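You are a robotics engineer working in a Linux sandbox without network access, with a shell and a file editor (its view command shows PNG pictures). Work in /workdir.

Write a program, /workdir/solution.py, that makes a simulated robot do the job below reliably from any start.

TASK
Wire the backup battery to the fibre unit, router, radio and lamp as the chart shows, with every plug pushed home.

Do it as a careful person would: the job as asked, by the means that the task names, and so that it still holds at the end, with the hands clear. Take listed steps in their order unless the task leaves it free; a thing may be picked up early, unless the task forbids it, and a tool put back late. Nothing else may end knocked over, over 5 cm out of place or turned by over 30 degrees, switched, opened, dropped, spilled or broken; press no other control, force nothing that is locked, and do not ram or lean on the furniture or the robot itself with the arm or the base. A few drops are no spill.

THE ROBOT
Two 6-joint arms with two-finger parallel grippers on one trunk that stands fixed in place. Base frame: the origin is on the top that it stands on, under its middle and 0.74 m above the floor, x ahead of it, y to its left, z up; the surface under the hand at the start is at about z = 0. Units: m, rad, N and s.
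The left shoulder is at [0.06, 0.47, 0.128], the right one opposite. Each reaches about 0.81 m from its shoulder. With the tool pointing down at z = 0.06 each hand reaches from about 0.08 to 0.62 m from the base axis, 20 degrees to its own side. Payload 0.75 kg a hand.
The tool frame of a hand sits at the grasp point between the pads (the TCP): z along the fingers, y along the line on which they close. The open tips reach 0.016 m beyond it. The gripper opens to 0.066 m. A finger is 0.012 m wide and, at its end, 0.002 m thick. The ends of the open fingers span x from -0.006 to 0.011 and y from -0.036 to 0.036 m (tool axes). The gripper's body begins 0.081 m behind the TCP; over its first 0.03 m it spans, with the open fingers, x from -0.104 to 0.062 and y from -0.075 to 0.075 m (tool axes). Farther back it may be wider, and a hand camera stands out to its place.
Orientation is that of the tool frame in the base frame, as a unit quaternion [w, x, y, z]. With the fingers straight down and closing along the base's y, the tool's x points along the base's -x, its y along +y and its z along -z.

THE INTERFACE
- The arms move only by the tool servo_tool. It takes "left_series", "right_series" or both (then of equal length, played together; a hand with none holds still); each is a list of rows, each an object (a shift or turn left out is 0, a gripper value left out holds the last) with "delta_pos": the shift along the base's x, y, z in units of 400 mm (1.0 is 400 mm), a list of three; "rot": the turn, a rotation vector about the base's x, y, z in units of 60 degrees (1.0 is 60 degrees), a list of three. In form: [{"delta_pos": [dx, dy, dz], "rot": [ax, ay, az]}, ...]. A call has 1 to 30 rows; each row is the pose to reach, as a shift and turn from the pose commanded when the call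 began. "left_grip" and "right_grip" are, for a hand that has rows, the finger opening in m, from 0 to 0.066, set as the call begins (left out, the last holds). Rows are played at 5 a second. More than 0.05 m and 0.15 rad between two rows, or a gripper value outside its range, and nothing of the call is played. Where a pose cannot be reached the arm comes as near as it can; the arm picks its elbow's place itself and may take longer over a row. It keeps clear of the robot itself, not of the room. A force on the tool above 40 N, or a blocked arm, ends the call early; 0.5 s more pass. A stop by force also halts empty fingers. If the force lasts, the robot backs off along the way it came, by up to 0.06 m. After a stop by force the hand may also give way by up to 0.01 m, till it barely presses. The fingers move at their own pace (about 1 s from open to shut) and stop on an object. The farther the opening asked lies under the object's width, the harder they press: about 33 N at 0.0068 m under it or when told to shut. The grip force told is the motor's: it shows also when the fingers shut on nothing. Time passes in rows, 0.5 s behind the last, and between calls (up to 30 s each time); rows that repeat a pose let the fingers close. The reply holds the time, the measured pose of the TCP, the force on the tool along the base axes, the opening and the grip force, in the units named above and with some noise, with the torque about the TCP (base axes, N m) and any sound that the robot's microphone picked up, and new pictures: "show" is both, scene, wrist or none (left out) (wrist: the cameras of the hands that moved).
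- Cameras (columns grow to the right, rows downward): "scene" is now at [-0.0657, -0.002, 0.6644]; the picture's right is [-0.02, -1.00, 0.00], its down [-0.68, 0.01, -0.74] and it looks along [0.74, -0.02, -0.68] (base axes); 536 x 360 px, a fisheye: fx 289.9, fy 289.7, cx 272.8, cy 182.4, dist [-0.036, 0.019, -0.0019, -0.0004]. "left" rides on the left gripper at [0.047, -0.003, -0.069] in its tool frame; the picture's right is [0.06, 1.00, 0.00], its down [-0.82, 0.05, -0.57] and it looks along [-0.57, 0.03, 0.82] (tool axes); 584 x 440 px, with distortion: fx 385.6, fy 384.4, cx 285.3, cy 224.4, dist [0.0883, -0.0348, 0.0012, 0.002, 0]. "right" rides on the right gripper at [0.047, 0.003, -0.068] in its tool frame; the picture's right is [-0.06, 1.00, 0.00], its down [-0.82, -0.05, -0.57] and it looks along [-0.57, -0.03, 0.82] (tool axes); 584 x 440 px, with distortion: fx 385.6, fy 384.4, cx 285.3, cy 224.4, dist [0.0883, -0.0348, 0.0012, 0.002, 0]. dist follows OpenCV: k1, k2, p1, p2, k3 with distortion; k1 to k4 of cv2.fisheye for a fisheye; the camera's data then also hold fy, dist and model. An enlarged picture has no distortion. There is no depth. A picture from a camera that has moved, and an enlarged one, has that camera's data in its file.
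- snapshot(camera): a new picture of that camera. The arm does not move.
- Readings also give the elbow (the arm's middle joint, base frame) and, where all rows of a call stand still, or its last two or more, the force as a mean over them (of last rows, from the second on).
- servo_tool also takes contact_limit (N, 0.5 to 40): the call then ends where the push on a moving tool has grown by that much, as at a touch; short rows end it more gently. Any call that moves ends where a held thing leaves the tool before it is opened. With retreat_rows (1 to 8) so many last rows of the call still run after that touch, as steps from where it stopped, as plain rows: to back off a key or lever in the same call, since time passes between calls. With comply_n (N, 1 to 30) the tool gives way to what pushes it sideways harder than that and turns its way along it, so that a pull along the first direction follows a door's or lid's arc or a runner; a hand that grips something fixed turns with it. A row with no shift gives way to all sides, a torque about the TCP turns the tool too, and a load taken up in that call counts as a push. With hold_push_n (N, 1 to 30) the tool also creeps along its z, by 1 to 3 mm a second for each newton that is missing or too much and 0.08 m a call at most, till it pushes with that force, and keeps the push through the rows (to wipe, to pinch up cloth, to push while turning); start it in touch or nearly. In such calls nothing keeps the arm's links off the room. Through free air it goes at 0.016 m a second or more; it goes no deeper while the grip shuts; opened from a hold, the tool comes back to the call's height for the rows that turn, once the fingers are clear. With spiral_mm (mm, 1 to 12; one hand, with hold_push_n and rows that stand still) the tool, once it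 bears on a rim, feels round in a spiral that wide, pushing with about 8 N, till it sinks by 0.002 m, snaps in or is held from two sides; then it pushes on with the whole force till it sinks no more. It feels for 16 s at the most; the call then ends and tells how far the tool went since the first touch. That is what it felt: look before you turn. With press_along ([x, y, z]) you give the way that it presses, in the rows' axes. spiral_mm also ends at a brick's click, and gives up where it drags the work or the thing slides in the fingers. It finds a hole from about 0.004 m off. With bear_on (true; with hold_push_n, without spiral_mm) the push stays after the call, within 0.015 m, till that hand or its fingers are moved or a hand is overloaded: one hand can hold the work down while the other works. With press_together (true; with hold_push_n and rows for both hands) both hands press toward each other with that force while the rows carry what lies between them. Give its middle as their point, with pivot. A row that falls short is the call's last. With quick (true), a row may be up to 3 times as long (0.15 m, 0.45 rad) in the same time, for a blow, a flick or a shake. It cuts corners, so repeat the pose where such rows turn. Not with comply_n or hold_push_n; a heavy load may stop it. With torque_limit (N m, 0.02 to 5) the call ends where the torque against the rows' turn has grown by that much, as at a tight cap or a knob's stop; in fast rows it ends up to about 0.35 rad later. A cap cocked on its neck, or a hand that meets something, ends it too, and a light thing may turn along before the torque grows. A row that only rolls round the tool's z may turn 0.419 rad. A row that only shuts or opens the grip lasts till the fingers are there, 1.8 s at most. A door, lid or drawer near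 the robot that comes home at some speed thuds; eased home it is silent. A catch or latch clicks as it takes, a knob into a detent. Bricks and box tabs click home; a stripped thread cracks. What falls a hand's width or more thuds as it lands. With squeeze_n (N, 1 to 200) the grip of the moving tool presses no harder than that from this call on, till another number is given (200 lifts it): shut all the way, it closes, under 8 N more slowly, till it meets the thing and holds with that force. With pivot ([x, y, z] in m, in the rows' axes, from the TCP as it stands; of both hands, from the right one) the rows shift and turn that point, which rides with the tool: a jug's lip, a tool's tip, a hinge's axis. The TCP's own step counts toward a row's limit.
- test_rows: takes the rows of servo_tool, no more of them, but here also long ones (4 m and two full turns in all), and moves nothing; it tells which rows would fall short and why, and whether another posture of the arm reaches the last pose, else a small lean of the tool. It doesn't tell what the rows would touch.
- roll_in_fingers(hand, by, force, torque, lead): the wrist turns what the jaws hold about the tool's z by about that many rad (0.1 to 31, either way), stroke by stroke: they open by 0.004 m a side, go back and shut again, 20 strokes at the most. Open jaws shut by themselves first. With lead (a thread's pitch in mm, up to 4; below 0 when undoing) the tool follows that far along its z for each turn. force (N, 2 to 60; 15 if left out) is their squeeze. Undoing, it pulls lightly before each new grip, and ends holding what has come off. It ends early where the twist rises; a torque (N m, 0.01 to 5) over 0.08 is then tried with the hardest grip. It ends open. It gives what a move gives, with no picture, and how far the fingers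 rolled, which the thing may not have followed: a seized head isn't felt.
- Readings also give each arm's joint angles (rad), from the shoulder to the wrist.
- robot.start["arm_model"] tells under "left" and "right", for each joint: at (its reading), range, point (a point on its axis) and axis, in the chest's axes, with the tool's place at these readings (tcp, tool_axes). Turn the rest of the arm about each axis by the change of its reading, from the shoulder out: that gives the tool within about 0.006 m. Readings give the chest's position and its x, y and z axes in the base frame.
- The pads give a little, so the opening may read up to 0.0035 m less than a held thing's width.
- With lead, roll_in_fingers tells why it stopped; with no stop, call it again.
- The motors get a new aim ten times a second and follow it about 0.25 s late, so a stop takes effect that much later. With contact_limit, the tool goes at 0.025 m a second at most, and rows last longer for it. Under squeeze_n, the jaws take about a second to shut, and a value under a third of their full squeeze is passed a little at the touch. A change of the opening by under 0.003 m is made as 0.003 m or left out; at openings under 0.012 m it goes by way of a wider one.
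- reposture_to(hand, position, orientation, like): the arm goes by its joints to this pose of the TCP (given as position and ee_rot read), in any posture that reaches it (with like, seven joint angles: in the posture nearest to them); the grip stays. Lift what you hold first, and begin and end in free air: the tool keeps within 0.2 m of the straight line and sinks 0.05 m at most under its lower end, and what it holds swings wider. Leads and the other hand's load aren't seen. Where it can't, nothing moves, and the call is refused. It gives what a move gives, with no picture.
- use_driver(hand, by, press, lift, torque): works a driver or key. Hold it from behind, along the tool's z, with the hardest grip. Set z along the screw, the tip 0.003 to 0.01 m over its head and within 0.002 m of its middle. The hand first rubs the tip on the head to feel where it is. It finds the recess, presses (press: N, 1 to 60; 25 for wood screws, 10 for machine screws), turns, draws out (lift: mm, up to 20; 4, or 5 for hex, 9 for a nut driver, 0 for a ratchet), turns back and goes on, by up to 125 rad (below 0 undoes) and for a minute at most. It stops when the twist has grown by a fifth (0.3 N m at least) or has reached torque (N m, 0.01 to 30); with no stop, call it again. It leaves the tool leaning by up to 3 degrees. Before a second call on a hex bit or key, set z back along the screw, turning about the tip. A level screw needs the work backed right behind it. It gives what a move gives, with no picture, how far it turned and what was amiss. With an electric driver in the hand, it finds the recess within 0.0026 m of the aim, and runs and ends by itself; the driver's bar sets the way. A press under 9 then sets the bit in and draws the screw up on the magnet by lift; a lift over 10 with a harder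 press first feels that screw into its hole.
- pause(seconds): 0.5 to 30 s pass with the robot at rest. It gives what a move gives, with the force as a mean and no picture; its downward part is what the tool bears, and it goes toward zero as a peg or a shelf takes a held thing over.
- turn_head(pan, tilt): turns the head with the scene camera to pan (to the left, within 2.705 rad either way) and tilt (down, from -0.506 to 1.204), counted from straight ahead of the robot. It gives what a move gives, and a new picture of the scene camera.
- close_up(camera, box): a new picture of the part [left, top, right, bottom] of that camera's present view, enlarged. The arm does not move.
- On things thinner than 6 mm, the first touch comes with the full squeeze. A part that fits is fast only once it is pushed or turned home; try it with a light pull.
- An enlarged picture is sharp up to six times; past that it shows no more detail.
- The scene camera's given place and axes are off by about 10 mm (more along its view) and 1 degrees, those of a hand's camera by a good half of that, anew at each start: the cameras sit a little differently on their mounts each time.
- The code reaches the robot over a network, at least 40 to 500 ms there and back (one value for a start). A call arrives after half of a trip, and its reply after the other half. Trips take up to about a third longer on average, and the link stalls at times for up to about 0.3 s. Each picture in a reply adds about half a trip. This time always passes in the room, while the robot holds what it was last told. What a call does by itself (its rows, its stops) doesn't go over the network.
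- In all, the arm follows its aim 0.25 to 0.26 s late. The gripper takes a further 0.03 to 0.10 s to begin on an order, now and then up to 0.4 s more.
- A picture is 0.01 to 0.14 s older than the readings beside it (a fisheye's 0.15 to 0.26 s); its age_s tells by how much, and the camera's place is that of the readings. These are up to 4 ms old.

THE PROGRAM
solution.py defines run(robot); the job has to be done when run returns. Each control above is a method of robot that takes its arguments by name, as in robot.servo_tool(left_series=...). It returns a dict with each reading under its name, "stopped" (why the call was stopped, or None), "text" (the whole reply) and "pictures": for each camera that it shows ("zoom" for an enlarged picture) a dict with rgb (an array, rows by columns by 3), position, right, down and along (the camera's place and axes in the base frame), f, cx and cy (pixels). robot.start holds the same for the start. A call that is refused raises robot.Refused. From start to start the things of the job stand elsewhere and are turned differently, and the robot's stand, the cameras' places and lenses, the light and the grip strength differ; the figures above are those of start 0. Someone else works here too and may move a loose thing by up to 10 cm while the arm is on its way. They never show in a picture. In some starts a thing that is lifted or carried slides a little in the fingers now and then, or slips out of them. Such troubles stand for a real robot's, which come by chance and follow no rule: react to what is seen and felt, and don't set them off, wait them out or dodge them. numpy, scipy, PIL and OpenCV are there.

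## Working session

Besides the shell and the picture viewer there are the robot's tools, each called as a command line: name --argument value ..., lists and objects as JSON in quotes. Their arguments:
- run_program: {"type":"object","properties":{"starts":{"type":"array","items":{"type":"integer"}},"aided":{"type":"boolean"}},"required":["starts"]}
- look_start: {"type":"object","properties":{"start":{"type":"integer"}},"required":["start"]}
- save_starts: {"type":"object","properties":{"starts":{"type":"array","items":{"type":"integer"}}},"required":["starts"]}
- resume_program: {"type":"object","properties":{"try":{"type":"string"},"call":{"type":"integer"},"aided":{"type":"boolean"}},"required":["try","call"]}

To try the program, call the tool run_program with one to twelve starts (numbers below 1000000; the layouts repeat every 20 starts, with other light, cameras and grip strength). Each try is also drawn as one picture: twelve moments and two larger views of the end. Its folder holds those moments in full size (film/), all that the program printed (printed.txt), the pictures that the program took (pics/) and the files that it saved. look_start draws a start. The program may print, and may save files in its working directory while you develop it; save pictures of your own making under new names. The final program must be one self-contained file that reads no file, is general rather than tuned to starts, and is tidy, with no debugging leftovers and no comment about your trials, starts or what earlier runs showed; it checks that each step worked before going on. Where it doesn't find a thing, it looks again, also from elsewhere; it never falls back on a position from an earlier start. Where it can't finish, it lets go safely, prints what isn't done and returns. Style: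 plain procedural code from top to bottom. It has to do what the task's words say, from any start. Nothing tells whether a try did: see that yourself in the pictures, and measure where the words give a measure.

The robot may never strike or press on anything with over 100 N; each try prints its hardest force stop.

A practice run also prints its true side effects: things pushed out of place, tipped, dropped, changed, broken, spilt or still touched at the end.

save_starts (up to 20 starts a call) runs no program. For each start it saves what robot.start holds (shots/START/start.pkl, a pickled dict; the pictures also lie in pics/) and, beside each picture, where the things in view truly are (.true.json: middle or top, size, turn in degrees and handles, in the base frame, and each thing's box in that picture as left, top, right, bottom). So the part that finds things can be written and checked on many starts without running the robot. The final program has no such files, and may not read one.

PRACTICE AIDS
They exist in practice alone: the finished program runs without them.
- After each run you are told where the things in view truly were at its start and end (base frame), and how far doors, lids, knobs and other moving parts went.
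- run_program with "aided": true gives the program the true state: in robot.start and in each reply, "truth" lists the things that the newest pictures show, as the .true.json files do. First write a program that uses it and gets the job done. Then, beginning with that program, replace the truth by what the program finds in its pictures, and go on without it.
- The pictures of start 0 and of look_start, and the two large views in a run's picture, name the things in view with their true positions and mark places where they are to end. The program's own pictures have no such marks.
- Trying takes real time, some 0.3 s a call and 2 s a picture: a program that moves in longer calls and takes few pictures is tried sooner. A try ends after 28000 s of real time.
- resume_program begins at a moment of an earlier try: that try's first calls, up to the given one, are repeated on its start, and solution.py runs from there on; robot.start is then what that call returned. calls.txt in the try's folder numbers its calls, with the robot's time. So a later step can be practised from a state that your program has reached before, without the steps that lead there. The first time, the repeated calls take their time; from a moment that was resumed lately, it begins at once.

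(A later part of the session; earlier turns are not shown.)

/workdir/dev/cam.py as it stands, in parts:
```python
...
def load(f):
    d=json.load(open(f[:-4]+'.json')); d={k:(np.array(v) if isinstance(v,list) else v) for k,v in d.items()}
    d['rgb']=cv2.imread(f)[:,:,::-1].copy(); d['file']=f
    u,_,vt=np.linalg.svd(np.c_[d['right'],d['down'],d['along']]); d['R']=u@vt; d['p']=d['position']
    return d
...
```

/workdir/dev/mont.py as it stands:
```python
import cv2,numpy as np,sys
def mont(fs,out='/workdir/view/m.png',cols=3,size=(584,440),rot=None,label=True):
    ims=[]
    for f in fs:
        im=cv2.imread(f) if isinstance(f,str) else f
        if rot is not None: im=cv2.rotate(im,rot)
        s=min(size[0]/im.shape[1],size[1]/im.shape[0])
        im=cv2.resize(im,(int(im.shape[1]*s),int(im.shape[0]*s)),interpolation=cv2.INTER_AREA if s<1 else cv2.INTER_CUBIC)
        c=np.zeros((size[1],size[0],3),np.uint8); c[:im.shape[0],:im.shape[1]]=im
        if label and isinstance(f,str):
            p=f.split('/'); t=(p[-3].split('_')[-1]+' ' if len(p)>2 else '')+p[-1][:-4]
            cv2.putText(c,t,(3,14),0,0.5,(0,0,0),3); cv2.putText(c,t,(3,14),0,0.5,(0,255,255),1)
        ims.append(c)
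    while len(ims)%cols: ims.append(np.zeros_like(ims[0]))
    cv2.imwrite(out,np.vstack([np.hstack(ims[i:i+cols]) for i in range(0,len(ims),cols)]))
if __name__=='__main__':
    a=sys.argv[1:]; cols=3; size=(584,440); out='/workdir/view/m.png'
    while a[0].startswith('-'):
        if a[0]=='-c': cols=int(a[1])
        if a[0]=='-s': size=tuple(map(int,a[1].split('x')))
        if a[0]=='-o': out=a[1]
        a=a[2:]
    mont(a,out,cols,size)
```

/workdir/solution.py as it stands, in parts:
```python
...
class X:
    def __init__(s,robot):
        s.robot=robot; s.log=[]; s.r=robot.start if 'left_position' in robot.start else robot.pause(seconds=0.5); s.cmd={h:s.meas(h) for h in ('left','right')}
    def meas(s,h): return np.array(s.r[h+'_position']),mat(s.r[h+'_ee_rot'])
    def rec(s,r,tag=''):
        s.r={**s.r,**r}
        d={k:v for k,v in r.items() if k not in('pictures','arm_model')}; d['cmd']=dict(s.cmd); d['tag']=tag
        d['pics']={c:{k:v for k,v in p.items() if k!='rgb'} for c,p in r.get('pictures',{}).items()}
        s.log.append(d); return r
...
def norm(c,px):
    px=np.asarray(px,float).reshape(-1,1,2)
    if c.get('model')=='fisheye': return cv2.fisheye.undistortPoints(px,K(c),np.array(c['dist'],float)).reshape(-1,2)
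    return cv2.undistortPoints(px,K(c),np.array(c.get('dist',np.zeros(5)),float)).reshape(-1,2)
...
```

View /workdir/view/m.png

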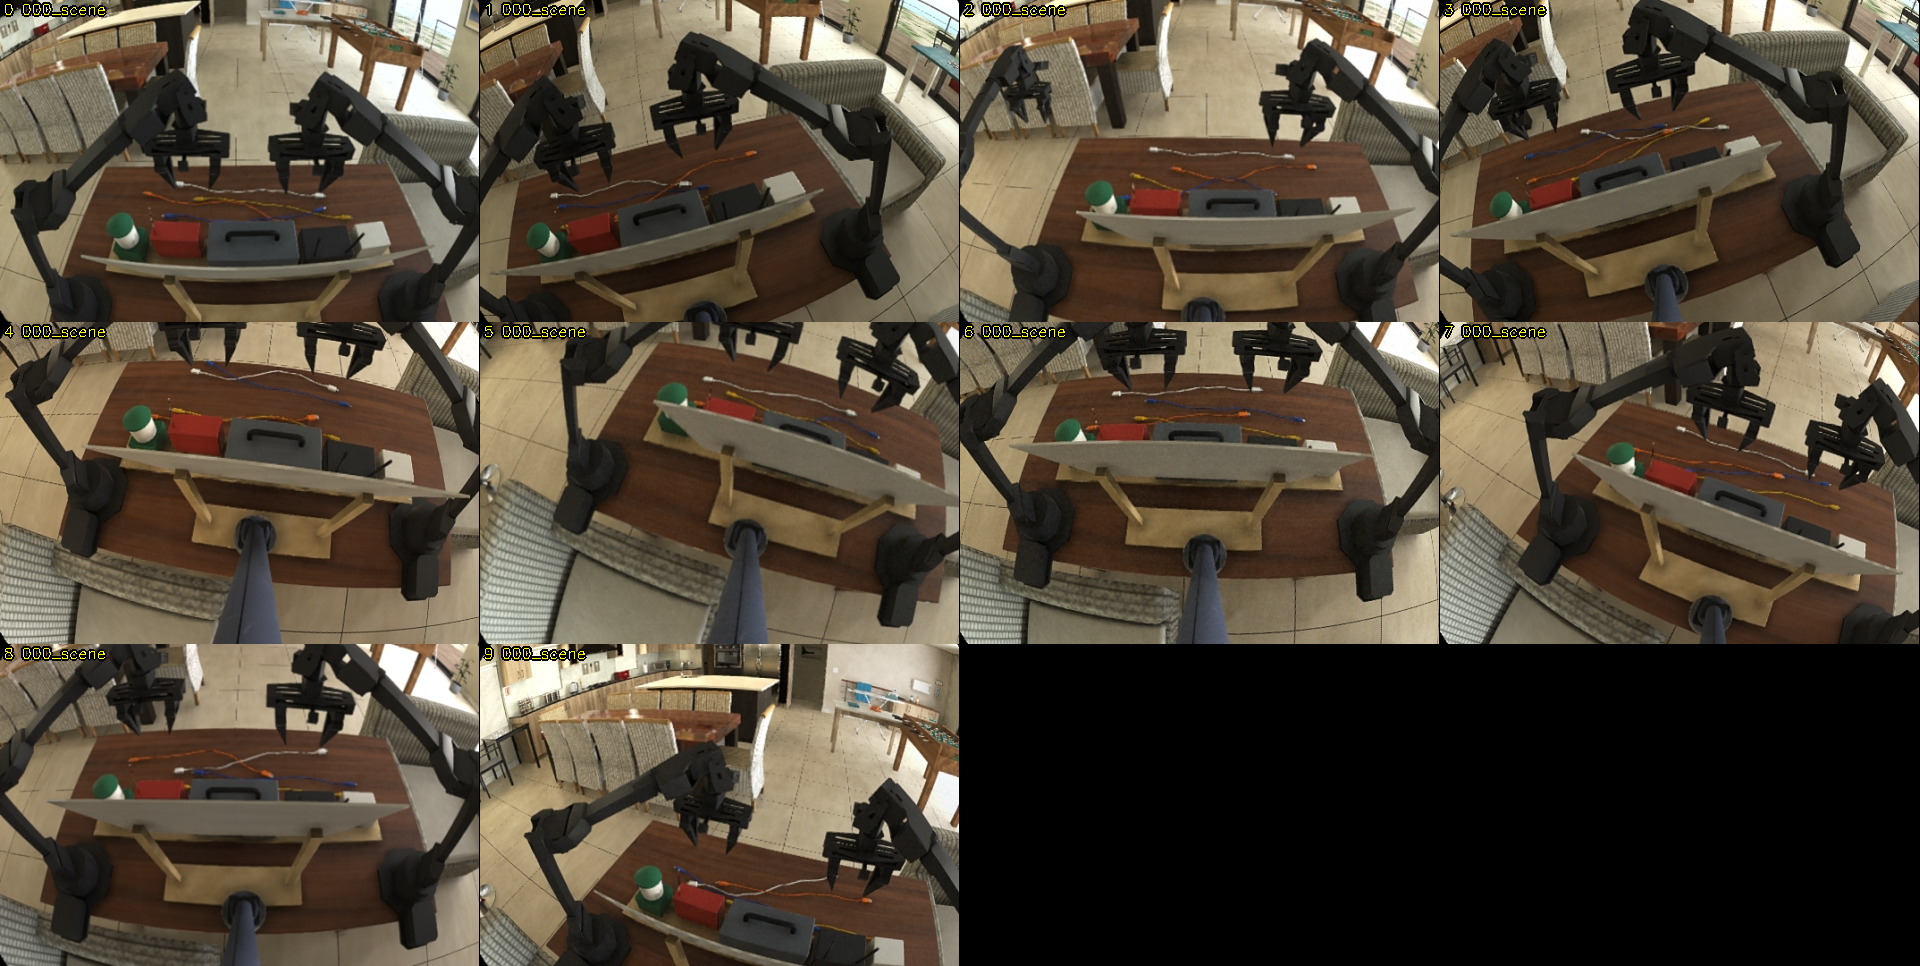

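```bash
mkdir -p /workdir/src; cd /workdir; cat > src/p0_head.py <<'E'
"""Wire the backup battery to the four devices as the chart shows."""
from types import SimpleNamespace

import cv2
import numpy as np
from scipy.spatial.transform import Rotation

HANDS = ('left', 'right')
SIDE = {'left': 1, 'right': -1}
X, Y, Z = np.eye(3)


class Setback(Exception):
    """A step did not work; the job takes a new look and tries again."""


E
cat > src/p1_arm.py <<'E'
# ---------------------------------------------------------------- the arms

SHOULDER = np.array([0.06, 0.47, 0.128])
UPPER_ARM = np.array([0.05955, 0.0, 0.3])
FOREARM = 0.3
WRIST_TO_TCP = 0.1993
REACH = 0.599
JOINT_RANGE = np.array([[-3.054, -1.815, 0.035, -3.054, -1.832, -3.054],
                        [3.054, 1.221, 3.106, 3.054, 2.199, 3.054]])
TOOL_ON_WRIST = np.array([[0.0, 0, 1], [0, 1, 0], [-1, 0, 0]])
# A joint rests short of its aim by its sag, and by its friction on the side it came from (rad).
SAG = np.array([0.0, -0.019, -0.007, 0.001, 0.0, 0.0])
FRICTION = np.array([0.002, 0.015, 0.007, 0.003, 0.003, 0.002])
STIFFNESS = np.array([70.0, 130.0, 100.0, 60.0, 55.0, 30.0])


def turn(vector):
    return Rotation.from_rotvec(vector).as_matrix()


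def turn_vector(matrix):
    return Rotation.from_matrix(matrix).as_rotvec()


def unit(vector):
    return vector / np.linalg.norm(vector)


def heading(degrees):
    return np.array([np.cos(np.radians(degrees)), np.sin(np.radians(degrees)), 0.0])


def wrap(degrees):
    return (degrees + 180) % 360 - 180


def hand_axes(yaw, pitch=0.0, roll=0.0):
    """Fingers down, camera side towards yaw, the wrist leant that way by pitch; roll is about the level x."""
    return Rotation.from_euler('ZXY', [yaw, roll, pitch], degrees=True).as_matrix() * [1, -1, -1]


def forward(hand, joints):
    """Place and axes of the tool, and its Jacobian."""
    side = SIDE[hand]
    pivots = np.array([[0, 0, -side], Y, Y, [-side, 0, 0], Y, [-side, 0, 0]], float)
    links = [SHOULDER * [1, side, 1], 0 * X, UPPER_ARM, FOREARM * X, 0 * X, 0 * X]
    place, axes, points, lines = np.zeros(3), np.eye(3), [], []
    for pivot, link, angle in zip(pivots, links, joints - [0, 0, np.pi / 2, 0, 0, 0]):
        place = place + axes @ link
        points.append(place)
        lines.append(axes @ pivot)
        axes = axes @ turn(pivot * angle)
    place = place + axes[:, 0] * WRIST_TO_TCP
    return place, axes @ TOOL_ON_WRIST, np.vstack([np.cross(lines, place - points).T, np.transpose(lines)])


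def wrist_offset(hand, place, axes):
    return place - axes[:, 2] * WRIST_TO_TCP - SHOULDER * [1, SIDE[hand], 1]


def inverse(hand, place, axes):
    side = SIDE[hand]
    wrist = wrist_offset(hand, place, axes)
    upper, bend = np.linalg.norm(UPPER_ARM), np.arctan2(UPPER_ARM[0], UPPER_ARM[2])
    span = min(np.linalg.norm(wrist), upper + FOREARM - 1e-4)
    bearing = np.arctan2(wrist[1], wrist[0])
    rise = np.arctan2(wrist[2], np.hypot(wrist[0], wrist[1]))
    shoulder = np.pi / 2 - rise - bend - np.arccos((upper ** 2 + span ** 2 - FOREARM ** 2) / (2 * upper * span))
    elbow = np.pi + bend - np.arccos((upper ** 2 + FOREARM ** 2 - span ** 2) / (2 * upper * FOREARM))
    rest = turn(Y * (np.pi / 2 - shoulder - elbow)) @ turn(-Z * bearing) @ axes @ TOOL_ON_WRIST.T
    return np.array([-side * bearing, shoulder, elbow, -side * np.arctan2(rest[1, 0], -rest[2, 0]),
                     np.arccos(np.clip(rest[0, 0], -1, 1)), -side * np.arctan2(rest[0, 1], rest[0, 2])])


def reachable(hand, place, axes, slack=0.0, joint_slack=0.04):
    if np.linalg.norm(wrist_offset(hand, place, axes)) > REACH - slack:
        return False
    joints = inverse(hand, place, axes)
    return bool(np.all(joints > JOINT_RANGE[0] + joint_slack) and np.all(joints < JOINT_RANGE[1] - joint_slack))


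def lean_to_reach(hand, place, axes):
    """The axes, leant towards the shoulder as far as it takes to reach the place."""
    for _ in range(120):
        wrist = wrist_offset(hand, place, axes)
        if np.linalg.norm(wrist) <= REACH:
            break
        axes = turn(0.005 * unit(np.cross(axes[:, 2], wrist))) @ axes
    return axes


def tool_pose(job, hand):
    w, x, y, z = job.reading[hand + '_ee_rot']
    return np.array(job.reading[hand + '_position']), Rotation.from_quat([x, y, z, w]).as_matrix()


def joints_now(job, hand):
    return inverse(hand, *tool_pose(job, hand))


def opening(job, hand):
    return job.reading[hand + '_opening']


def take_command(job, hand, place, axes):
    """Go to a pose by the joints, after which the commanded pose is known exactly."""
    x, y, z, w = Rotation.from_matrix(axes).as_quat()
    job.reading = job.robot.reposture_to(hand=hand, position=place.tolist(), orientation=[w, x, y, z])
    job.aim[hand] = inverse(hand, place, axes)


def play(job, hand, aims, grip=None):
    """Command these joint angles one after the other, in rows short enough for the servo."""
    path = [job.aim[hand]]
    for aim in np.clip(aims, JOINT_RANGE[0] + 0.005, JOINT_RANGE[1] - 0.005):
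        (place, axes, _), (last_place, last_axes, _) = forward(hand, aim), forward(hand, path[-1])
        length = max(np.linalg.norm(place - last_place) / 0.04, np.linalg.norm(turn_vector(axes @ last_axes.T)) / 0.13)
        path += list(np.linspace(path[-1], aim, int(length) + 2)[1:])
    for first in range(1, len(path), 22):
        start, start_axes, _ = forward(hand, job.aim[hand])
        rows = []
        for aim in path[first:first + 22]:
            place, axes, _ = forward(hand, aim)
            rows.append({'delta_pos': ((place - start) / 0.4).tolist(),
                         'rot': (turn_vector(axes @ start_axes.T) / (np.pi / 3)).tolist()})
        order = {hand + '_series': rows}
        if grip is not None and first == 1:
            order[hand + '_grip'] = float(grip)
        job.reading = job.robot.servo_tool(**order)
        job.aim[hand] = aim
        job.clicked = job.clicked or 'click' in job.reading['text']
        if job.reading['stopped']:
            job.aim[hand] = joints_now(job, hand)
            raise Setback('the %s arm stopped: %s' % (hand, job.reading['stopped']))


def move(job, hand, *poses, pace=0.03, grip=None):
    """Take the tool along straight lines through the poses, making up for sag and friction."""
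    last = joints_now(job, hand)
    aims = []
    for place, axes in poses:
        begin, end = last, inverse(hand, place, lean_to_reach(hand, place, axes))
        start = forward(hand, begin)[0]
        count = int(max(np.linalg.norm(place - start) / pace, np.abs(end - begin)[3:].max() / 0.12)) + 1
        for share in np.arange(1, count + 1) / count:
            blend = begin + share * (end - begin)
            between = start + share * (place - start)
            joints = inverse(hand, between, lean_to_reach(hand, between, forward(hand, blend)[1]))
            if np.abs(joints - blend).max() > 1.0:
                joints = blend
            job.way[hand] = np.where(np.abs(joints - last) > 0.001, np.sign(joints - last), job.way[hand])
            aims.append(joints + SAG + FRICTION * job.way[hand] + job.trim[hand])
            last = joints
    play(job, hand, aims + aims[-1:], grip)
    return last - joints_now(job, hand)


def settle(job, hand, place, axes, tolerance=0.001, tries=4, grip=None):
    """Move to a pose in free air, and correct till the readings agree with it."""
    for attempt in range(tries):
        short = move(job, hand, (place, axes), pace=0.012, grip=None if attempt else grip)
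        if np.linalg.norm(tool_pose(job, hand)[0] - place) < tolerance:
            break
        job.trim[hand] = np.clip(job.trim[hand] + 0.5 * short, -0.03, 0.03)


def set_grip(job, hand, width):
    play(job, hand, [job.aim[hand]] * 5, width)


E
cat > src/p2_cam.py <<'E'
# ---------------------------------------------------------------- the hand cameras

def camera_of(job, hand, picture):
    """A picture with its lens, and its place corrected by what the fingertips showed."""
    left, _, right = np.linalg.svd(np.c_[picture['right'], picture['down'], picture['along']])
    axes = left @ right
    tool_axes = axes @ job.mount[hand].axes.T
    place = np.array(picture['position'])
    return SimpleNamespace(
        rgb=np.ascontiguousarray(picture['rgb']), axes=axes, place=place + tool_axes @ job.mount[hand].error,
        tool=(place - tool_axes @ job.mount[hand].place, tool_axes),
        focal=np.array([picture['f'], picture.get('fy', picture['f'])]),
        centre=np.array([picture['cx'], picture['cy']]), bend=picture.get('dist'))


def project(view, points):
    local = (np.asarray(points) - view.place) @ view.axes
    flat = local[..., :2] / np.maximum(local[..., 2:], 1e-3)
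    if view.bend is not None:
        k1, k2, p1, p2, k3 = view.bend
        x, y = flat[..., 0], flat[..., 1]
        square = np.minimum(x * x + y * y, 1.5)
        gain = 1 + square * (k1 + square * (k2 + square * k3))
        flat = np.stack([x * gain + 2 * p1 * x * y + p2 * (square + 2 * x * x),
                         y * gain + 2 * p2 * x * y + p1 * (square + 2 * y * y)], -1)
    return flat * view.focal + view.centre


def sample(image, pixels, border=0):
    pixels = np.asarray(pixels, np.float32)
    return cv2.remap(image, pixels[..., 0], pixels[..., 1], cv2.INTER_LINEAR, borderValue=border)


def snapshot(job, hand):
    return camera_of(job, hand, job.robot.snapshot(camera=hand)['pictures'][hand])


def close_up(job, hand, points):
    """An enlarged picture that holds these points, or None where they are out of view."""
    whole = SimpleNamespace(**vars(job.lens[hand]))
    place, axes = tool_pose(job, hand)
    whole.place, whole.axes = place + axes @ (job.mount[hand].place + job.mount[hand].error), axes @ job.mount[hand].axes
    size = np.array(whole.rgb.shape[1::-1], float)
    pixels = project(whole, points)
    middle = (pixels.min(0) + pixels.max(0)) / 2
    if np.any(middle < 0) or np.any(middle > size):
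        return None
    half = size / 2 * np.clip((np.ptp(pixels, axis=0) / size).max(), 0.18, 0.9)
    middle = np.clip(middle, half, size - half)
    box = np.clip(np.r_[middle - half, middle + half], 0, np.r_[size, size])
    return camera_of(job, hand, job.robot.close_up(camera=hand, box=box.tolist())['pictures']['zoom'])


def aim_camera(job, hand, place, target, yaw=0.0):
    """The tool pose that puts the camera at a place, looking at a target."""
    mount = job.mount[hand]
    axes = hand_axes(yaw, -35)
    along, wanted = axes @ mount.axes[:, 2], unit(np.subtract(target, place))
    axes = turn(unit(np.cross(along, wanted)) * np.arccos(along @ wanted)) @ axes
    return place - axes @ mount.place, axes


def new_job(robot):
    job = SimpleNamespace(robot=robot, reading=robot.start, aim={}, way={}, trim={}, mount={}, lens={}, clicked=False)
    for hand in HANDS:
        picture = robot.start['pictures'][hand]
        place, axes = tool_pose(job, hand)
        left, _, right = np.linalg.svd(np.c_[picture['right'], picture['down'], picture['along']])
        job.mount[hand] = SimpleNamespace(place=axes.T @ (picture['position'] - place), axes=axes.T @ left @ right,
                                          error=np.zeros(3))
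        job.lens[hand] = camera_of(job, hand, picture)
        job.way[hand], job.trim[hand] = np.zeros(6), np.zeros(6)
    return job


E
cat > dev/d1.py <<'E'
import pickle
def keep(name,view,**kw):
    d=dict(vars(view)); d.update(kw); d['name']=name; KEPT.append(d)
KEPT=[]
def run(robot):
    job=new_job(robot)
    truth={}
    orig=robot.snapshot
    def snap(hand):
        r=robot.snapshot(camera=hand)
        for t in r.get('truth',[]):
            if 'plug' in t['name']: truth[(t['name'],t['centre'][1]>0)]=t
        return camera_of(job,hand,r['pictures'][hand])
    for hand in HANDS: take_command(job,hand,np.array([0.40,0.38*SIDE[hand],0.26]),hand_axes(180))
    for hand in HANDS:
        s=SIDE[hand]
        for y,yt in ((0.38,0.40),(0.23,0.23),(0.12,0.05)):
            p=aim_camera(job,hand,np.array([0.47,y*s,0.32]),[0.46,yt*s,0],10*s)
            assert reachable(hand,*p),(hand,y,inverse(hand,*p))
            move(job,hand,p); keep('survey',snap(hand),hand=hand)
            if y==0.23:
                place,axes=tool_pose(job,hand)
                keep('tips',close_up(job,hand,place+np.array([[x,y,0.016] for x in(-0.015,0.015) for y in (-0.042,0.042)])@axes.T),hand=hand,op=opening(job,hand))
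        for c,t in (((0.47,0.17,0.20),(0.31,0.05,0.04)),((0.49,0.28,0.20),(0.31,0.28,0.04))):
            p=aim_camera(job,hand,np.array(c)*[1,s,1],np.array(t)*[1,s,1],15*s)
            assert reachable(hand,*p),(hand,c,inverse(hand,*p))
            move(job,hand,p); keep('face',snap(hand),hand=hand)
        p=aim_camera(job,hand,np.array([0.49,0.30*s,0.25]),(0.12,0.0,0.27),40*s)
        if reachable(hand,*p): move(job,hand,p); keep('chart',snap(hand),hand=hand)
        else: print('chart',inverse(hand,*p),np.linalg.norm(wrist_offset(hand,*p)))
        for (n,left),t in list(truth.items()):
            if left!=(hand=='left'): continue
            c=np.array(t['centre']); axes=hand_axes(t['yaw']+90,15)
            if not reachable(hand,c+Z*0.07,axes): axes=hand_axes(t['yaw']-90,15)
            p=c+Z*(0.07 if c[0]>0.42 else 0.09)
            if not reachable(hand,p,axes): continue
            move(job,hand,(p*[1,1,0]+Z*0.17,axes),grip=0.036); settle(job,hand,p,axes)
            keep('plug',close_up(job,hand,c+0.04*np.r_[np.eye(3)[:2],-np.eye(3)[:2]]),hand=hand,truth=t,err=tool_pose(job,hand)[0]-p)
            move(job,hand,(p*[1,1,0]+Z*0.17,axes))
        move(job,hand,(np.array([0.40,0.38*s,0.26]),hand_axes(60*s)),grip=0.066)
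    pickle.dump((KEPT,truth,job.mount),open('kept.pkl','wb'))
    print([np.round(k['err']*1000,1).tolist() for k in KEPT if 'err' in k])
E
cat > dev/b.sh <<'E'
#!/bin/bash
cd /workdir; cat src/p*.py "${@/#/dev/}" > solution.py
E
chmod +x dev/b.sh; dev/b.sh d1.py; python - <<'E'
import pickle,numpy as np
exec(open('/workdir/solution.py').read())
class R: start=pickle.load(open('/workdir/shots/0/start.pkl','rb'))
job=new_job(R)
np.set_printoptions(precision=3,suppress=True)
print(job.mount, joints_now(job,'left'),joints_now(job,'right'))
for hand in HANDS:
    s=SIDE[hand]
    for y,yt in ((0.38,0.40),(0.23,0.23),(0.12,0.05)):
        p=aim_camera(job,hand,np.array([0.47,y*s,0.32]),[0.46,yt*s,0],10*s); print(reachable(hand,*p),p[0],inverse(hand,*p),np.linalg.norm(wrist_offset(hand,*p)))
    for c,t in (((0.47,0.17,0.20),(0.31,0.05,0.04)),((0.49,0.28,0.20),(0.31,0.28,0.04))):
        p=aim_camera(job,hand,np.array(c)*[1,s,1],np.array(t)*[1,s,1],15*s); print(reachable(hand,*p),p[0],inverse(hand,*p),np.linalg.norm(wrist_offset(hand,*p)))
    p=aim_camera(job,hand,np.array([0.49,0.30*s,0.25]),(0.12,0.0,0.27),40*s); print(reachable(hand,*p),p[0],inverse(hand,*p),np.linalg.norm(wrist_offset(hand,*p)))
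E
```

```text
{'left': namespace(place=array([ 0.047, -0.003, -0.068]), axes=array([[ 0.061, -0.818, -0.571],
       [ 0.998,  0.049,  0.036],
       [-0.001, -0.573,  0.82 ]]), error=array([0., 0., 0.])), 'right': namespace(place=array([ 0.047,  0.003, -0.068]), axes=array([[-0.059, -0.818, -0.572],
       [ 0.998, -0.049, -0.034],
       [-0.   , -0.573,  0.819]]), error=array([0., 0., 0.]))} [1.055 0.345 0.825 0.001 1.986 1.05 ] [ 1.049  0.253  0.965 -0.001  1.938  1.045]
True [0.468 0.385 0.238] [ 0.382 -0.109  1.781 -0.437  1.038 -2.477] 0.42536976895828865
True [0.468 0.23  0.237] [ 0.723  0.145  1.466 -0.498  1.216 -2.158] 0.48783074715657343
True [0.468 0.102 0.239] [ 0.87   0.389  1.1   -0.404  1.253 -1.997] 0.5450744616822302
True [0.419 0.131 0.148] [ 0.616  0.408  1.315  0.367  1.336 -2.273] 0.5135512929855661
True [0.428 0.28  0.145] [ 0.491  0.422  1.29  -0.031  1.733 -2.488] 0.5175023111429582
True [0.426 0.248 0.253] [ 0.234  0.576  0.951  0.908  2.154 -1.963] 0.5631477489970433
True [ 0.468 -0.385  0.237] [ 0.381 -0.109  1.783 -0.437  1.033 -2.476] 0.4249958986918041
True [ 0.468 -0.23   0.237] [ 0.722  0.145  1.468 -0.498  1.211 -2.156] 0.487437609793794
True [ 0.468 -0.102  0.239] [ 0.87   0.389  1.102 -0.404  1.249 -1.995] 0.5447689490577126
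True [ 0.419 -0.131  0.148] [ 0.617  0.408  1.316  0.367  1.333 -2.271] 0.513243171537946
True [ 0.428 -0.28   0.144] [ 0.492  0.421  1.293 -0.03   1.729 -2.486] 0.5169339109357519
True [ 0.426 -0.247  0.253] [ 0.236  0.574  0.955  0.907  2.151 -1.961] 0.5627690289407996
```

```bash
cd /workdir; python - <<'E'
s=open('src/p1_arm.py').read()
s=s.replace("""    job.reading = job.robot.reposture_to(hand=hand, position=place.tolist(), orientation=[w, x, y, z])
    job.aim[hand] = inverse(hand, place, axes)
""","""    joints = inverse(hand, place, axes)
    job.reading = job.robot.reposture_to(hand=hand, position=place.tolist(), orientation=[w, x, y, z],
                                         like=np.insert(joints, 2, 0.0).tolist())
    job.aim[hand] = joints
""")
open('src/p1_arm.py','w').write(s)
E
dev/b.sh d1.py
```

```text
(no output)
```

run_program --starts '[0,1,2,3,4,5,6,7,8,9]' --aided true

```text
start 0: the program ran to its end; ended at 118 s after 75 calls; force stops 0; side effects: none; picture: runs/019_start0/film.png
truly, at the start (base frame, m): yellow lead middle [0.447, -0.094, 0.003]; yellow round plug middle [0.478, 0.149, 0.006], turned 7.0 degrees; yellow round plug middle [0.386, -0.333, 0.006], turned 170.0 degrees; blue lead middle [0.4, -0.004, 0.004]; blue round plug middle [0.407, 0.242, 0.006], turned 3.0 degrees; blue round plug middle [0.424, -0.248, 0.006], turned -162.0 degrees; white lead middle [0.516, -0.017, 0.003]; white flat plug middle [0.485, -0.26, 0.005], turned 173.0 degrees; white small flat plug middle [0.548, 0.226, 0.005], turned -7.0 degrees; orange lead middle [0.457, 0.096, 0.003]; orange flat plug middle [0.377, -0.128, 0.005], turned 148.0 degrees
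truly, at the end (base frame, m): yellow lead middle [0.447, -0.094, 0.003]; yellow round plug middle [0.478, 0.149, 0.006], turned 7.0 degrees; yellow round plug middle [0.386, -0.333, 0.006], turned 170.0 degrees; blue lead middle [0.4, -0.004, 0.004]; blue round plug middle [0.407, 0.242, 0.006], turned 3.0 degrees; blue round plug middle [0.424, -0.248, 0.006], turned -162.0 degrees; white lead middle [0.516, -0.017, 0.003]; white flat plug middle [0.485, -0.26, 0.005], turned 173.0 degrees; white small flat plug middle [0.548, 0.226, 0.005], turned -7.0 degrees; orange lead middle [0.457, 0.096, 0.003]; orange flat plug middle [0.377, -0.128, 0.005], turned 148.0 degrees
[[0.0, 0.2, -0.8], [0.0, -0.2, -0.7], [-0.1, -0.6, 0.1], [0.6, 1.4, -0.1], [-0.4, -0.6, 0.5], [-0.7, 0.4, -0.2], [0.1, -0.3, 0.3], [0.4, -0.5, -0.6]]

start 1: the program crashed; ended at 35 s after 21 calls; force stops 0; side effects: none; picture: runs/019_start1/film.png
truly, at the start (base frame, m): yellow lead middle [0.362, 0.115, 0.003]; yellow round plug middle [0.373, 0.361, 0.006], turned -2.0 degrees; yellow round plug middle [0.352, -0.13, 0.006], turned 178.0 degrees; blue lead middle [0.425, 0.135, 0.003]; blue round plug middle [0.458, 0.378, 0.006], turned -8.0 degrees; blue round plug middle [0.391, -0.109, 0.006], turned 172.0 degrees; white lead middle [0.482, 0.179, 0.003]; white flat plug middle [0.423, -0.055, 0.005], turned 164.0 degrees; white small flat plug middle [0.516, 0.419, 0.005], turned -9.0 degrees; orange lead middle [0.442, -0.065, 0.004]; orange flat plug middle [0.477, -0.303, 0.005], turned -179.0 degrees; orange round plug middle [0.367, 0.168, 0.006], turned 20.0 degrees
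truly, at the end (base frame, m): yellow lead middle [0.362, 0.115, 0.003]; yellow round plug middle [0.373, 0.361, 0.006], turned -2.0 degrees; blue lead middle [0.425, 0.135, 0.003]; blue round plug middle [0.458, 0.378, 0.006], turned -8.0 degrees; blue round plug middle [0.391, -0.109, 0.006], turned 172.0 degrees; white lead middle [0.482, 0.179, 0.003]; white flat plug middle [0.423, -0.055, 0.005], turned 164.0 degrees; white small flat plug middle [0.516, 0.419, 0.005], turned -9.0 degrees; orange lead middle [0.442, -0.065, 0.004]; orange flat plug middle [0.477, -0.303, 0.005], turned -179.0 degrees
Traceback (most recent call last):
  File "solution.py", line 301, in run
    keep('plug',close_up(job,hand,c+0.04*np.r_[np.eye(3)[:2],-np.eye(3)[:2]]),hand=hand,truth=t,err=tool_pose(job,hand)[0]-p)
    ~~~~^^^^^^^^^^^^^^^^^^^^^^^^^^^^^^^^^^^^^^^^^^^^^^^^^^^^^^^^^^^^^^^^^^^^^^^^^^^^^^^^^^^^^^^^^^^^^^^^^^^^^^^^^^^^^^^^^^^^^
  File "solution.py", line 266, in keep
    d=dict(vars(view)); d.update(kw); d['name']=name; KEPT.append(d)
           ~~~~^^^^^^
TypeError: vars() argument must have __dict__ attribute

start 2: the program ran to its end; ended at 115 s after 78 calls; force stops 0; side effects: none; picture: runs/019_start2/film.png
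truly, at the start (base frame, m): yellow lead middle [0.389, -0.006, 0.003]; yellow round plug middle [0.445, 0.232, 0.006], turned -14.0 degrees; yellow round plug middle [0.351, -0.249, 0.006], turned 171.0 degrees; blue lead middle [0.4, 0.02, 0.004]; blue round plug middle [0.385, -0.208, 0.006], turned 152.0 degrees; white lead middle [0.56, -0.055, 0.003]; white flat plug middle [0.547, -0.301, 0.005], turned 177.0 degrees; white small flat plug middle [0.573, 0.189, 0.005], turned -3.0 degrees; orange lead middle [0.471, -0.139, 0.003]; orange flat plug middle [0.496, -0.379, 0.005], turned 180.0 degrees
truly, at the end (base frame, m): yellow lead middle [0.389, -0.006, 0.003]; yellow round plug middle [0.351, -0.249, 0.006], turned 171.0 degrees; blue lead middle [0.4, 0.02, 0.004]; blue round plug middle [0.356, 0.257, 0.006], turned 7.0 degrees; blue round plug middle [0.385, -0.208, 0.006], turned 152.0 degrees; white lead middle [0.56, -0.055, 0.003]; white flat plug middle [0.547, -0.301, 0.005], turned 177.0 degrees; white small flat plug middle [0.573, 0.189, 0.005], turned -3.0 degrees; orange lead middle [0.471, -0.139, 0.003]; orange flat plug middle [0.496, -0.379, 0.005], turned 180.0 degrees
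[[4.5, 4.1, 1.6], [-1.6, -2.7, -0.8], [0.2, -0.1, 0.9], [1.6, 0.8, 1.3], [-0.2, 0.1, -0.4], [-0.6, 0.6, 0.4], [0.3, -0.2, -0.8], [0.1, -0.7, -0.5]]

start 3: the program ran to its end; ended at 114 s after 78 calls; force stops 0; side effects: none; picture: runs/019_start3/film.png
truly, at the start (base frame, m): yellow lead middle [0.427, -0.039, 0.003]; yellow round plug middle [0.381, 0.201, 0.006], turned 11.0 degrees; blue lead middle [0.526, 0.119, 0.003]; blue round plug middle [0.542, 0.364, 0.006], turned -5.0 degrees; blue round plug middle [0.504, -0.125, 0.006], turned 172.0 degrees; white lead middle [0.49, -0.087, 0.002]; white flat plug middle [0.428, -0.321, 0.005], turned 163.0 degrees; white small flat plug middle [0.576, 0.135, 0.005], turned -22.0 degrees; orange lead middle [0.448, 0.103, 0.003]; orange flat plug middle [0.468, -0.141, 0.005], turned -175.0 degrees; orange round plug middle [0.427, 0.348, 0.006], turned 5.0 degrees
truly, at the end (base frame, m): yellow lead middle [0.427, -0.039, 0.003]; yellow round plug middle [0.381, 0.201, 0.006], turned 11.0 degrees; yellow round plug middle [0.477, -0.28, 0.007], turned -169.0 degrees; blue lead middle [0.526, 0.119, 0.003]; blue round plug middle [0.542, 0.364, 0.006], turned -5.0 degrees; blue round plug middle [0.504, -0.125, 0.006], turned 172.0 degrees; white lead middle [0.49, -0.087, 0.002]; white flat plug middle [0.428, -0.321, 0.005], turned 163.0 degrees; white small flat plug middle [0.576, 0.135, 0.005], turned -22.0 degrees; orange lead middle [0.448, 0.103, 0.003]; orange flat plug middle [0.468, -0.141, 0.005], turned -175.0 degrees; orange round plug middle [0.427, 0.348, 0.006], turned 5.0 degrees
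[[-0.2, 0.6, -1.2], [-0.3, -0.2, -0.2], [0.6, 0.3, 0.5], [0.4, -0.6, 0.8], [0.1, 0.1, 0.1], [0.7, 0.3, 0.7], [-0.6, 0.0, -0.3]]

start 4: the program crashed; ended at 32 s after 20 calls; force stops 0; side effects: none; picture: runs/019_start4/film.png
truly, at the start (base frame, m): yellow lead middle [0.344, 0.04, 0.004]; yellow round plug middle [0.351, 0.283, 0.006], turned -8.0 degrees; yellow round plug middle [0.315, -0.199, 0.006], turned 165.0 degrees; blue lead middle [0.494, 0.003, 0.003]; blue round plug middle [0.578, 0.229, 0.006], turned -31.0 degrees; blue round plug middle [0.458, -0.24, 0.006], turned 174.0 degrees; white lead middle [0.538, 0.033, 0.003]; white flat plug middle [0.523, -0.201, 0.005], turned 165.0 degrees; white small flat plug middle [0.531, 0.268, 0.005], turned -13.0 degrees; orange lead middle [0.336, 0.113, 0.003]; orange flat plug middle [0.378, -0.128, 0.006], turned -160.0 degrees; orange round plug middle [0.324, 0.356, 0.006], turned -4.0 degrees
truly, at the end (base frame, m): yellow lead middle [0.344, 0.04, 0.004]; yellow round plug middle [0.351, 0.283, 0.006], turned -8.0 degrees; yellow round plug middle [0.315, -0.199, 0.006], turned 165.0 degrees; blue lead middle [0.494, 0.003, 0.003]; blue round plug middle [0.578, 0.229, 0.006], turned -31.0 degrees; blue round plug middle [0.458, -0.24, 0.006], turned 174.0 degrees; white lead middle [0.538, 0.033, 0.003]; white flat plug middle [0.523, -0.201, 0.005], turned 165.0 degrees; white small flat plug middle [0.531, 0.268, 0.005], turned -13.0 degrees; orange lead middle [0.336, 0.113, 0.003]; orange flat plug middle [0.378, -0.128, 0.006], turned -160.0 degrees
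Traceback (most recent call last):
  File "solution.py", line 301, in run
    keep('plug',close_up(job,hand,c+0.04*np.r_[np.eye(3)[:2],-np.eye(3)[:2]]),hand=hand,truth=t,err=tool_pose(job,hand)[0]-p)
    ~~~~^^^^^^^^^^^^^^^^^^^^^^^^^^^^^^^^^^^^^^^^^^^^^^^^^^^^^^^^^^^^^^^^^^^^^^^^^^^^^^^^^^^^^^^^^^^^^^^^^^^^^^^^^^^^^^^^^^^^^
  File "solution.py", line 266, in keep
    d=dict(vars(view)); d.update(kw); d['name']=name; KEPT.append(d)
           ~~~~^^^^^^
TypeError: vars() argument must have __dict__ attribute

start 5: the program crashed; ended at 45 s after 26 calls; force stops 0; side effects: none; picture: runs/019_start5/film.png
truly, at the start (base frame, m): yellow lead middle [0.406, -0.082, 0.003]; yellow round plug middle [0.427, 0.163, 0.006], turned -6.0 degrees; yellow round plug middle [0.379, -0.325, 0.006], turned 175.0 degrees; blue lead middle [0.394, -0.098, 0.003]; blue round plug middle [0.341, 0.13, 0.006], turned -3.0 degrees; blue round plug middle [0.44, -0.325, 0.006], turned 173.0 degrees; white lead middle [0.485, 0.011, 0.003]; white flat plug middle [0.498, -0.235, 0.005], turned -177.0 degrees; white small flat plug middle [0.471, 0.254, 0.005], turned 3.0 degrees; orange lead middle [0.36, 0.006, 0.003]; orange flat plug middle [0.332, -0.239, 0.005], turned 176.0 degrees; orange round plug middle [0.361, 0.251, 0.006], turned 10.0 degrees
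truly, at the end (base frame, m): yellow lead middle [0.406, -0.082, 0.003]; yellow round plug middle [0.427, 0.163, 0.006], turned -6.0 degrees; yellow round plug middle [0.379, -0.325, 0.006], turned 175.0 degrees; blue lead middle [0.394, -0.098, 0.003]; blue round plug middle [0.44, -0.325, 0.006], turned 173.0 degrees; white lead middle [0.485, 0.011, 0.003]; white flat plug middle [0.498, -0.235, 0.005], turned -177.0 degrees; white small flat plug middle [0.471, 0.254, 0.005], turned 3.0 degrees; orange lead middle [0.36, 0.006, 0.003]
Traceback (most recent call last):
  File "solution.py", line 301, in run
    keep('plug',close_up(job,hand,c+0.04*np.r_[np.eye(3)[:2],-np.eye(3)[:2]]),hand=hand,truth=t,err=tool_pose(job,hand)[0]-p)
    ~~~~^^^^^^^^^^^^^^^^^^^^^^^^^^^^^^^^^^^^^^^^^^^^^^^^^^^^^^^^^^^^^^^^^^^^^^^^^^^^^^^^^^^^^^^^^^^^^^^^^^^^^^^^^^^^^^^^^^^^^
  File "solution.py", line 266, in keep
    d=dict(vars(view)); d.update(kw); d['name']=name; KEPT.append(d)
           ~~~~^^^^^^
TypeError: vars() argument must have __dict__ attribute

start 6: the program crashed; ended at 90 s after 54 calls; force stops 0; side effects: none; picture: runs/019_start6/film.png
truly, at the start (base frame, m): yellow lead middle [0.392, -0.022, 0.003]; yellow round plug middle [0.417, 0.222, 0.007], turned -1.0 degrees; yellow round plug middle [0.364, -0.267, 0.006], turned 174.0 degrees; blue lead middle [0.468, -0.048, 0.003]; blue round plug middle [0.494, 0.196, 0.006], turned -6.0 degrees; blue round plug middle [0.442, -0.293, 0.006], turned 174.0 degrees; white lead middle [0.55, 0.086, 0.003]; white flat plug middle [0.565, -0.159, 0.005], turned -176.0 degrees; white small flat plug middle [0.536, 0.33, 0.005], turned 4.0 degrees; orange lead middle [0.414, 0.138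, 0.003]; orange flat plug middle [0.444, -0.105, 0.005], turned -173.0 degrees; orange round plug middle [0.384, 0.382, 0.006], turned 7.0 degrees
truly, at the end (base frame, m): yellow lead middle [0.392, -0.022, 0.003]; yellow round plug middle [0.417, 0.222, 0.007], turned -1.0 degrees; yellow round plug middle [0.364, -0.267, 0.006], turned 174.0 degrees; blue lead middle [0.468, -0.048, 0.003]; blue round plug middle [0.494, 0.196, 0.006], turned -6.0 degrees; blue round plug middle [0.442, -0.293, 0.006], turned 174.0 degrees; white lead middle [0.55, 0.086, 0.003]; white flat plug middle [0.565, -0.159, 0.005], turned -176.0 degrees; white small flat plug middle [0.536, 0.33, 0.005], turned 4.0 degrees; orange lead middle [0.414, 0.138, 0.003]; orange flat plug middle [0.444, -0.105, 0.005], turned -173.0 degrees; orange round plug middle [0.384, 0.382, 0.006], turned 7.0 degrees
Traceback (most recent call last):
  File "solution.py", line 301, in run
    keep('plug',close_up(job,hand,c+0.04*np.r_[np.eye(3)[:2],-np.eye(3)[:2]]),hand=hand,truth=t,err=tool_pose(job,hand)[0]-p)
    ~~~~^^^^^^^^^^^^^^^^^^^^^^^^^^^^^^^^^^^^^^^^^^^^^^^^^^^^^^^^^^^^^^^^^^^^^^^^^^^^^^^^^^^^^^^^^^^^^^^^^^^^^^^^^^^^^^^^^^^^^
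  File "solution.py", line 266, in keep
    d=dict(vars(view)); d.update(kw); d['name']=name; KEPT.append(d)
           ~~~~^^^^^^
TypeError: vars() argument must have __dict__ attribute

start 7: the program ran to its end; ended at 157 s after 79 calls; force stops 0; side effects: none; picture: runs/019_start7/film.png
truly, at the start (base frame, m): yellow lead middle [0.418, -0.036, 0.003]; yellow round plug middle [0.376, 0.206, 0.006], turned 13.0 degrees; yellow round plug middle [0.455, -0.279, 0.006], turned -171.0 degrees; blue lead middle [0.478, 0.002, 0.003]; blue round plug middle [0.387, 0.231, 0.006], turned 31.0 degrees; blue round plug middle [0.54, -0.235, 0.006], turned -166.0 degrees; white lead middle [0.562, 0.078, 0.003]; white flat plug middle [0.559, -0.167, 0.005], turned 179.0 degrees; white small flat plug middle [0.566, 0.322, 0.005], turned -1.0 degrees; orange lead middle [0.452, 0.184, 0.003]; orange flat plug middle [0.496, -0.058, 0.006], turned -169.0 degrees; orange round plug middle [0.405, 0.425, 0.006], turned 11.0 degrees
truly, at the end (base frame, m): yellow lead middle [0.418, -0.036, 0.003]; yellow round plug middle [0.376, 0.206, 0.006], turned 13.0 degrees; yellow round plug middle [0.455, -0.279, 0.006], turned -171.0 degrees; blue lead middle [0.478, 0.002, 0.003]; blue round plug middle [0.387, 0.231, 0.006], turned 31.0 degrees; blue round plug middle [0.54, -0.235, 0.006], turned -166.0 degrees; white lead middle [0.562, 0.078, 0.003]; white flat plug middle [0.559, -0.167, 0.005], turned 179.0 degrees; white small flat plug middle [0.566, 0.322, 0.005], turned -1.0 degrees; orange lead middle [0.452, 0.184, 0.003]; orange flat plug middle [0.496, -0.058, 0.006], turned -169.0 degrees
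[[0.1, 0.6, -0.1], [0.2, 0.2, -0.6], [0.9, 0.3, -0.7], [-0.2, 0.6, 0.1], [0.8, 0.0, 0.2], [-0.4, -0.4, 0.2], [0.0, 0.8, -0.1], [0.3, -0.4, 0.3]]

start 8: the program crashed; ended at 70 s after 37 calls; force stops 0; side effects: none; picture: runs/019_start8/film.png
truly, at the start (base frame, m): yellow lead middle [0.359, -0.054, 0.003]; yellow round plug middle [0.369, 0.192, 0.006], turned -2.0 degrees; yellow round plug middle [0.35, -0.3, 0.006], turned 178.0 degrees; blue lead middle [0.409, -0.092, 0.003]; blue round plug middle [0.426, 0.153, 0.006], turned -4.0 degrees; blue round plug middle [0.392, -0.337, 0.006], turned 176.0 degrees; white lead middle [0.488, -0.021, 0.003]; white flat plug middle [0.534, -0.261, 0.005], turned -168.0 degrees; white small flat plug middle [0.435, 0.216, 0.005], turned 8.0 degrees; orange lead middle [0.497, 0.161, 0.003]; orange flat plug middle [0.422, -0.06, 0.005], turned 155.0 degrees; orange round plug middle [0.489, 0.401, 0.006], turned 9.0 degrees
truly, at the end (base frame, m): blue lead middle [0.409, -0.092, 0.003]; blue round plug middle [0.426, 0.153, 0.006], turned -4.0 degrees; blue round plug middle [0.392, -0.337, 0.006], turned 176.0 degrees; white lead middle [0.488, -0.021, 0.003]; white flat plug middle [0.534, -0.261, 0.005], turned -168.0 degrees; orange lead middle [0.497, 0.161, 0.003]; orange flat plug middle [0.422, -0.06, 0.005], turned 155.0 degrees; orange round plug middle [0.489, 0.401, 0.006], turned 9.0 degrees
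Traceback (most recent call last):
  File "solution.py", line 301, in run
    keep('plug',close_up(job,hand,c+0.04*np.r_[np.eye(3)[:2],-np.eye(3)[:2]]),hand=hand,truth=t,err=tool_pose(job,hand)[0]-p)
    ~~~~^^^^^^^^^^^^^^^^^^^^^^^^^^^^^^^^^^^^^^^^^^^^^^^^^^^^^^^^^^^^^^^^^^^^^^^^^^^^^^^^^^^^^^^^^^^^^^^^^^^^^^^^^^^^^^^^^^^^^
  File "solution.py", line 266, in keep
    d=dict(vars(view)); d.update(kw); d['name']=name; KEPT.append(d)
           ~~~~^^^^^^
TypeError: vars() argument must have __dict__ attribute

start 9: the program crashed; ended at 97 s after 58 calls; force stops 0; side effects: none; picture: runs/019_start9/film.png
truly, at the start (base frame, m): yellow lead middle [0.358, -0.08, 0.003]; yellow round plug middle [0.368, 0.166, 0.006], turned -2.0 degrees; yellow round plug middle [0.348, -0.325, 0.006], turned 178.0 degrees; blue lead middle [0.393, 0.135, 0.003]; blue round plug middle [0.433, 0.377, 0.006], turned -9.0 degrees; blue round plug middle [0.35, -0.107, 0.006], turned 168.0 degrees; white lead middle [0.463, 0.078, 0.003]; white flat plug middle [0.574, -0.139, 0.005], turned -151.0 degrees; white small flat plug middle [0.393, 0.305, 0.006], turned 13.0 degrees; orange lead middle [0.464, -0.026, 0.003]; orange flat plug middle [0.493, -0.27, 0.005], turned -174.0 degrees; orange round plug middle [0.43, 0.217, 0.006], turned 12.0 degrees
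truly, at the end (base frame, m): yellow lead middle [0.358, -0.08, 0.003]; yellow round plug middle [0.368, 0.166, 0.006], turned -2.0 degrees; yellow round plug middle [0.348, -0.325, 0.006], turned 178.0 degrees; blue lead middle [0.393, 0.135, 0.003]; blue round plug middle [0.433, 0.377, 0.006], turned -9.0 degrees; blue round plug middle [0.35, -0.107, 0.006], turned 168.0 degrees; white lead middle [0.463, 0.078, 0.003]; white flat plug middle [0.574, -0.139, 0.005], turned -151.0 degrees; white small flat plug middle [0.393, 0.305, 0.006], turned 13.0 degrees; orange lead middle [0.464, -0.026, 0.003]; orange flat plug middle [0.493, -0.27, 0.005], turned -174.0 degrees; orange round plug middle [0.43, 0.217, 0.006], turned 12.0 degrees
Traceback (most recent call last):
  File "solution.py", line 301, in run
    keep('plug',close_up(job,hand,c+0.04*np.r_[np.eye(3)[:2],-np.eye(3)[:2]]),hand=hand,truth=t,err=tool_pose(job,hand)[0]-p)
    ~~~~^^^^^^^^^^^^^^^^^^^^^^^^^^^^^^^^^^^^^^^^^^^^^^^^^^^^^^^^^^^^^^^^^^^^^^^^^^^^^^^^^^^^^^^^^^^^^^^^^^^^^^^^^^^^^^^^^^^^^
  File "solution.py", line 266, in keep
    d=dict(vars(view)); d.update(kw); d['name']=name; KEPT.append(d)
           ~~~~^^^^^^
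TypeError: vars() argument must have __dict__ attribute
```

```bash
cd /workdir; ls runs/019_start0/pics | tr '\n' ' ' | cut -c1-900; python dev/mont.py -c 5 -s 390x294 $(ls runs/019_start0/pics/*.png | sed -n 4,23p)
```

```text
000_left.json 000_left.png 000_right.json 000_right.png 000_scene.json 000_scene.png 006_left.json 006_left.png 009_left.json 009_left.png 010_zoom.json 010_zoom.png 012_left.json 012_left.png 014_left.json 014_left.png 017_left.json 017_left.png 020_left.json 020_left.png 027_zoom.json 027_zoom.png 033_zoom.json 033_zoom.png 042_zoom.json 042_zoom.png 051_zoom.json 051_zoom.png 057_right.json 057_right.png 060_right.json 060_right.png 061_zoom.json 061_zoom.png 063_right.json 063_right.png 065_right.json 065_right.png 068_right.json 068_right.png 071_right.json 071_right.png 075_zoom.json 075_zoom.png 080_zoom.json 080_zoom.png 085_zoom.json 085_zoom.png 091_zoom.json 091_zoom.png 
```

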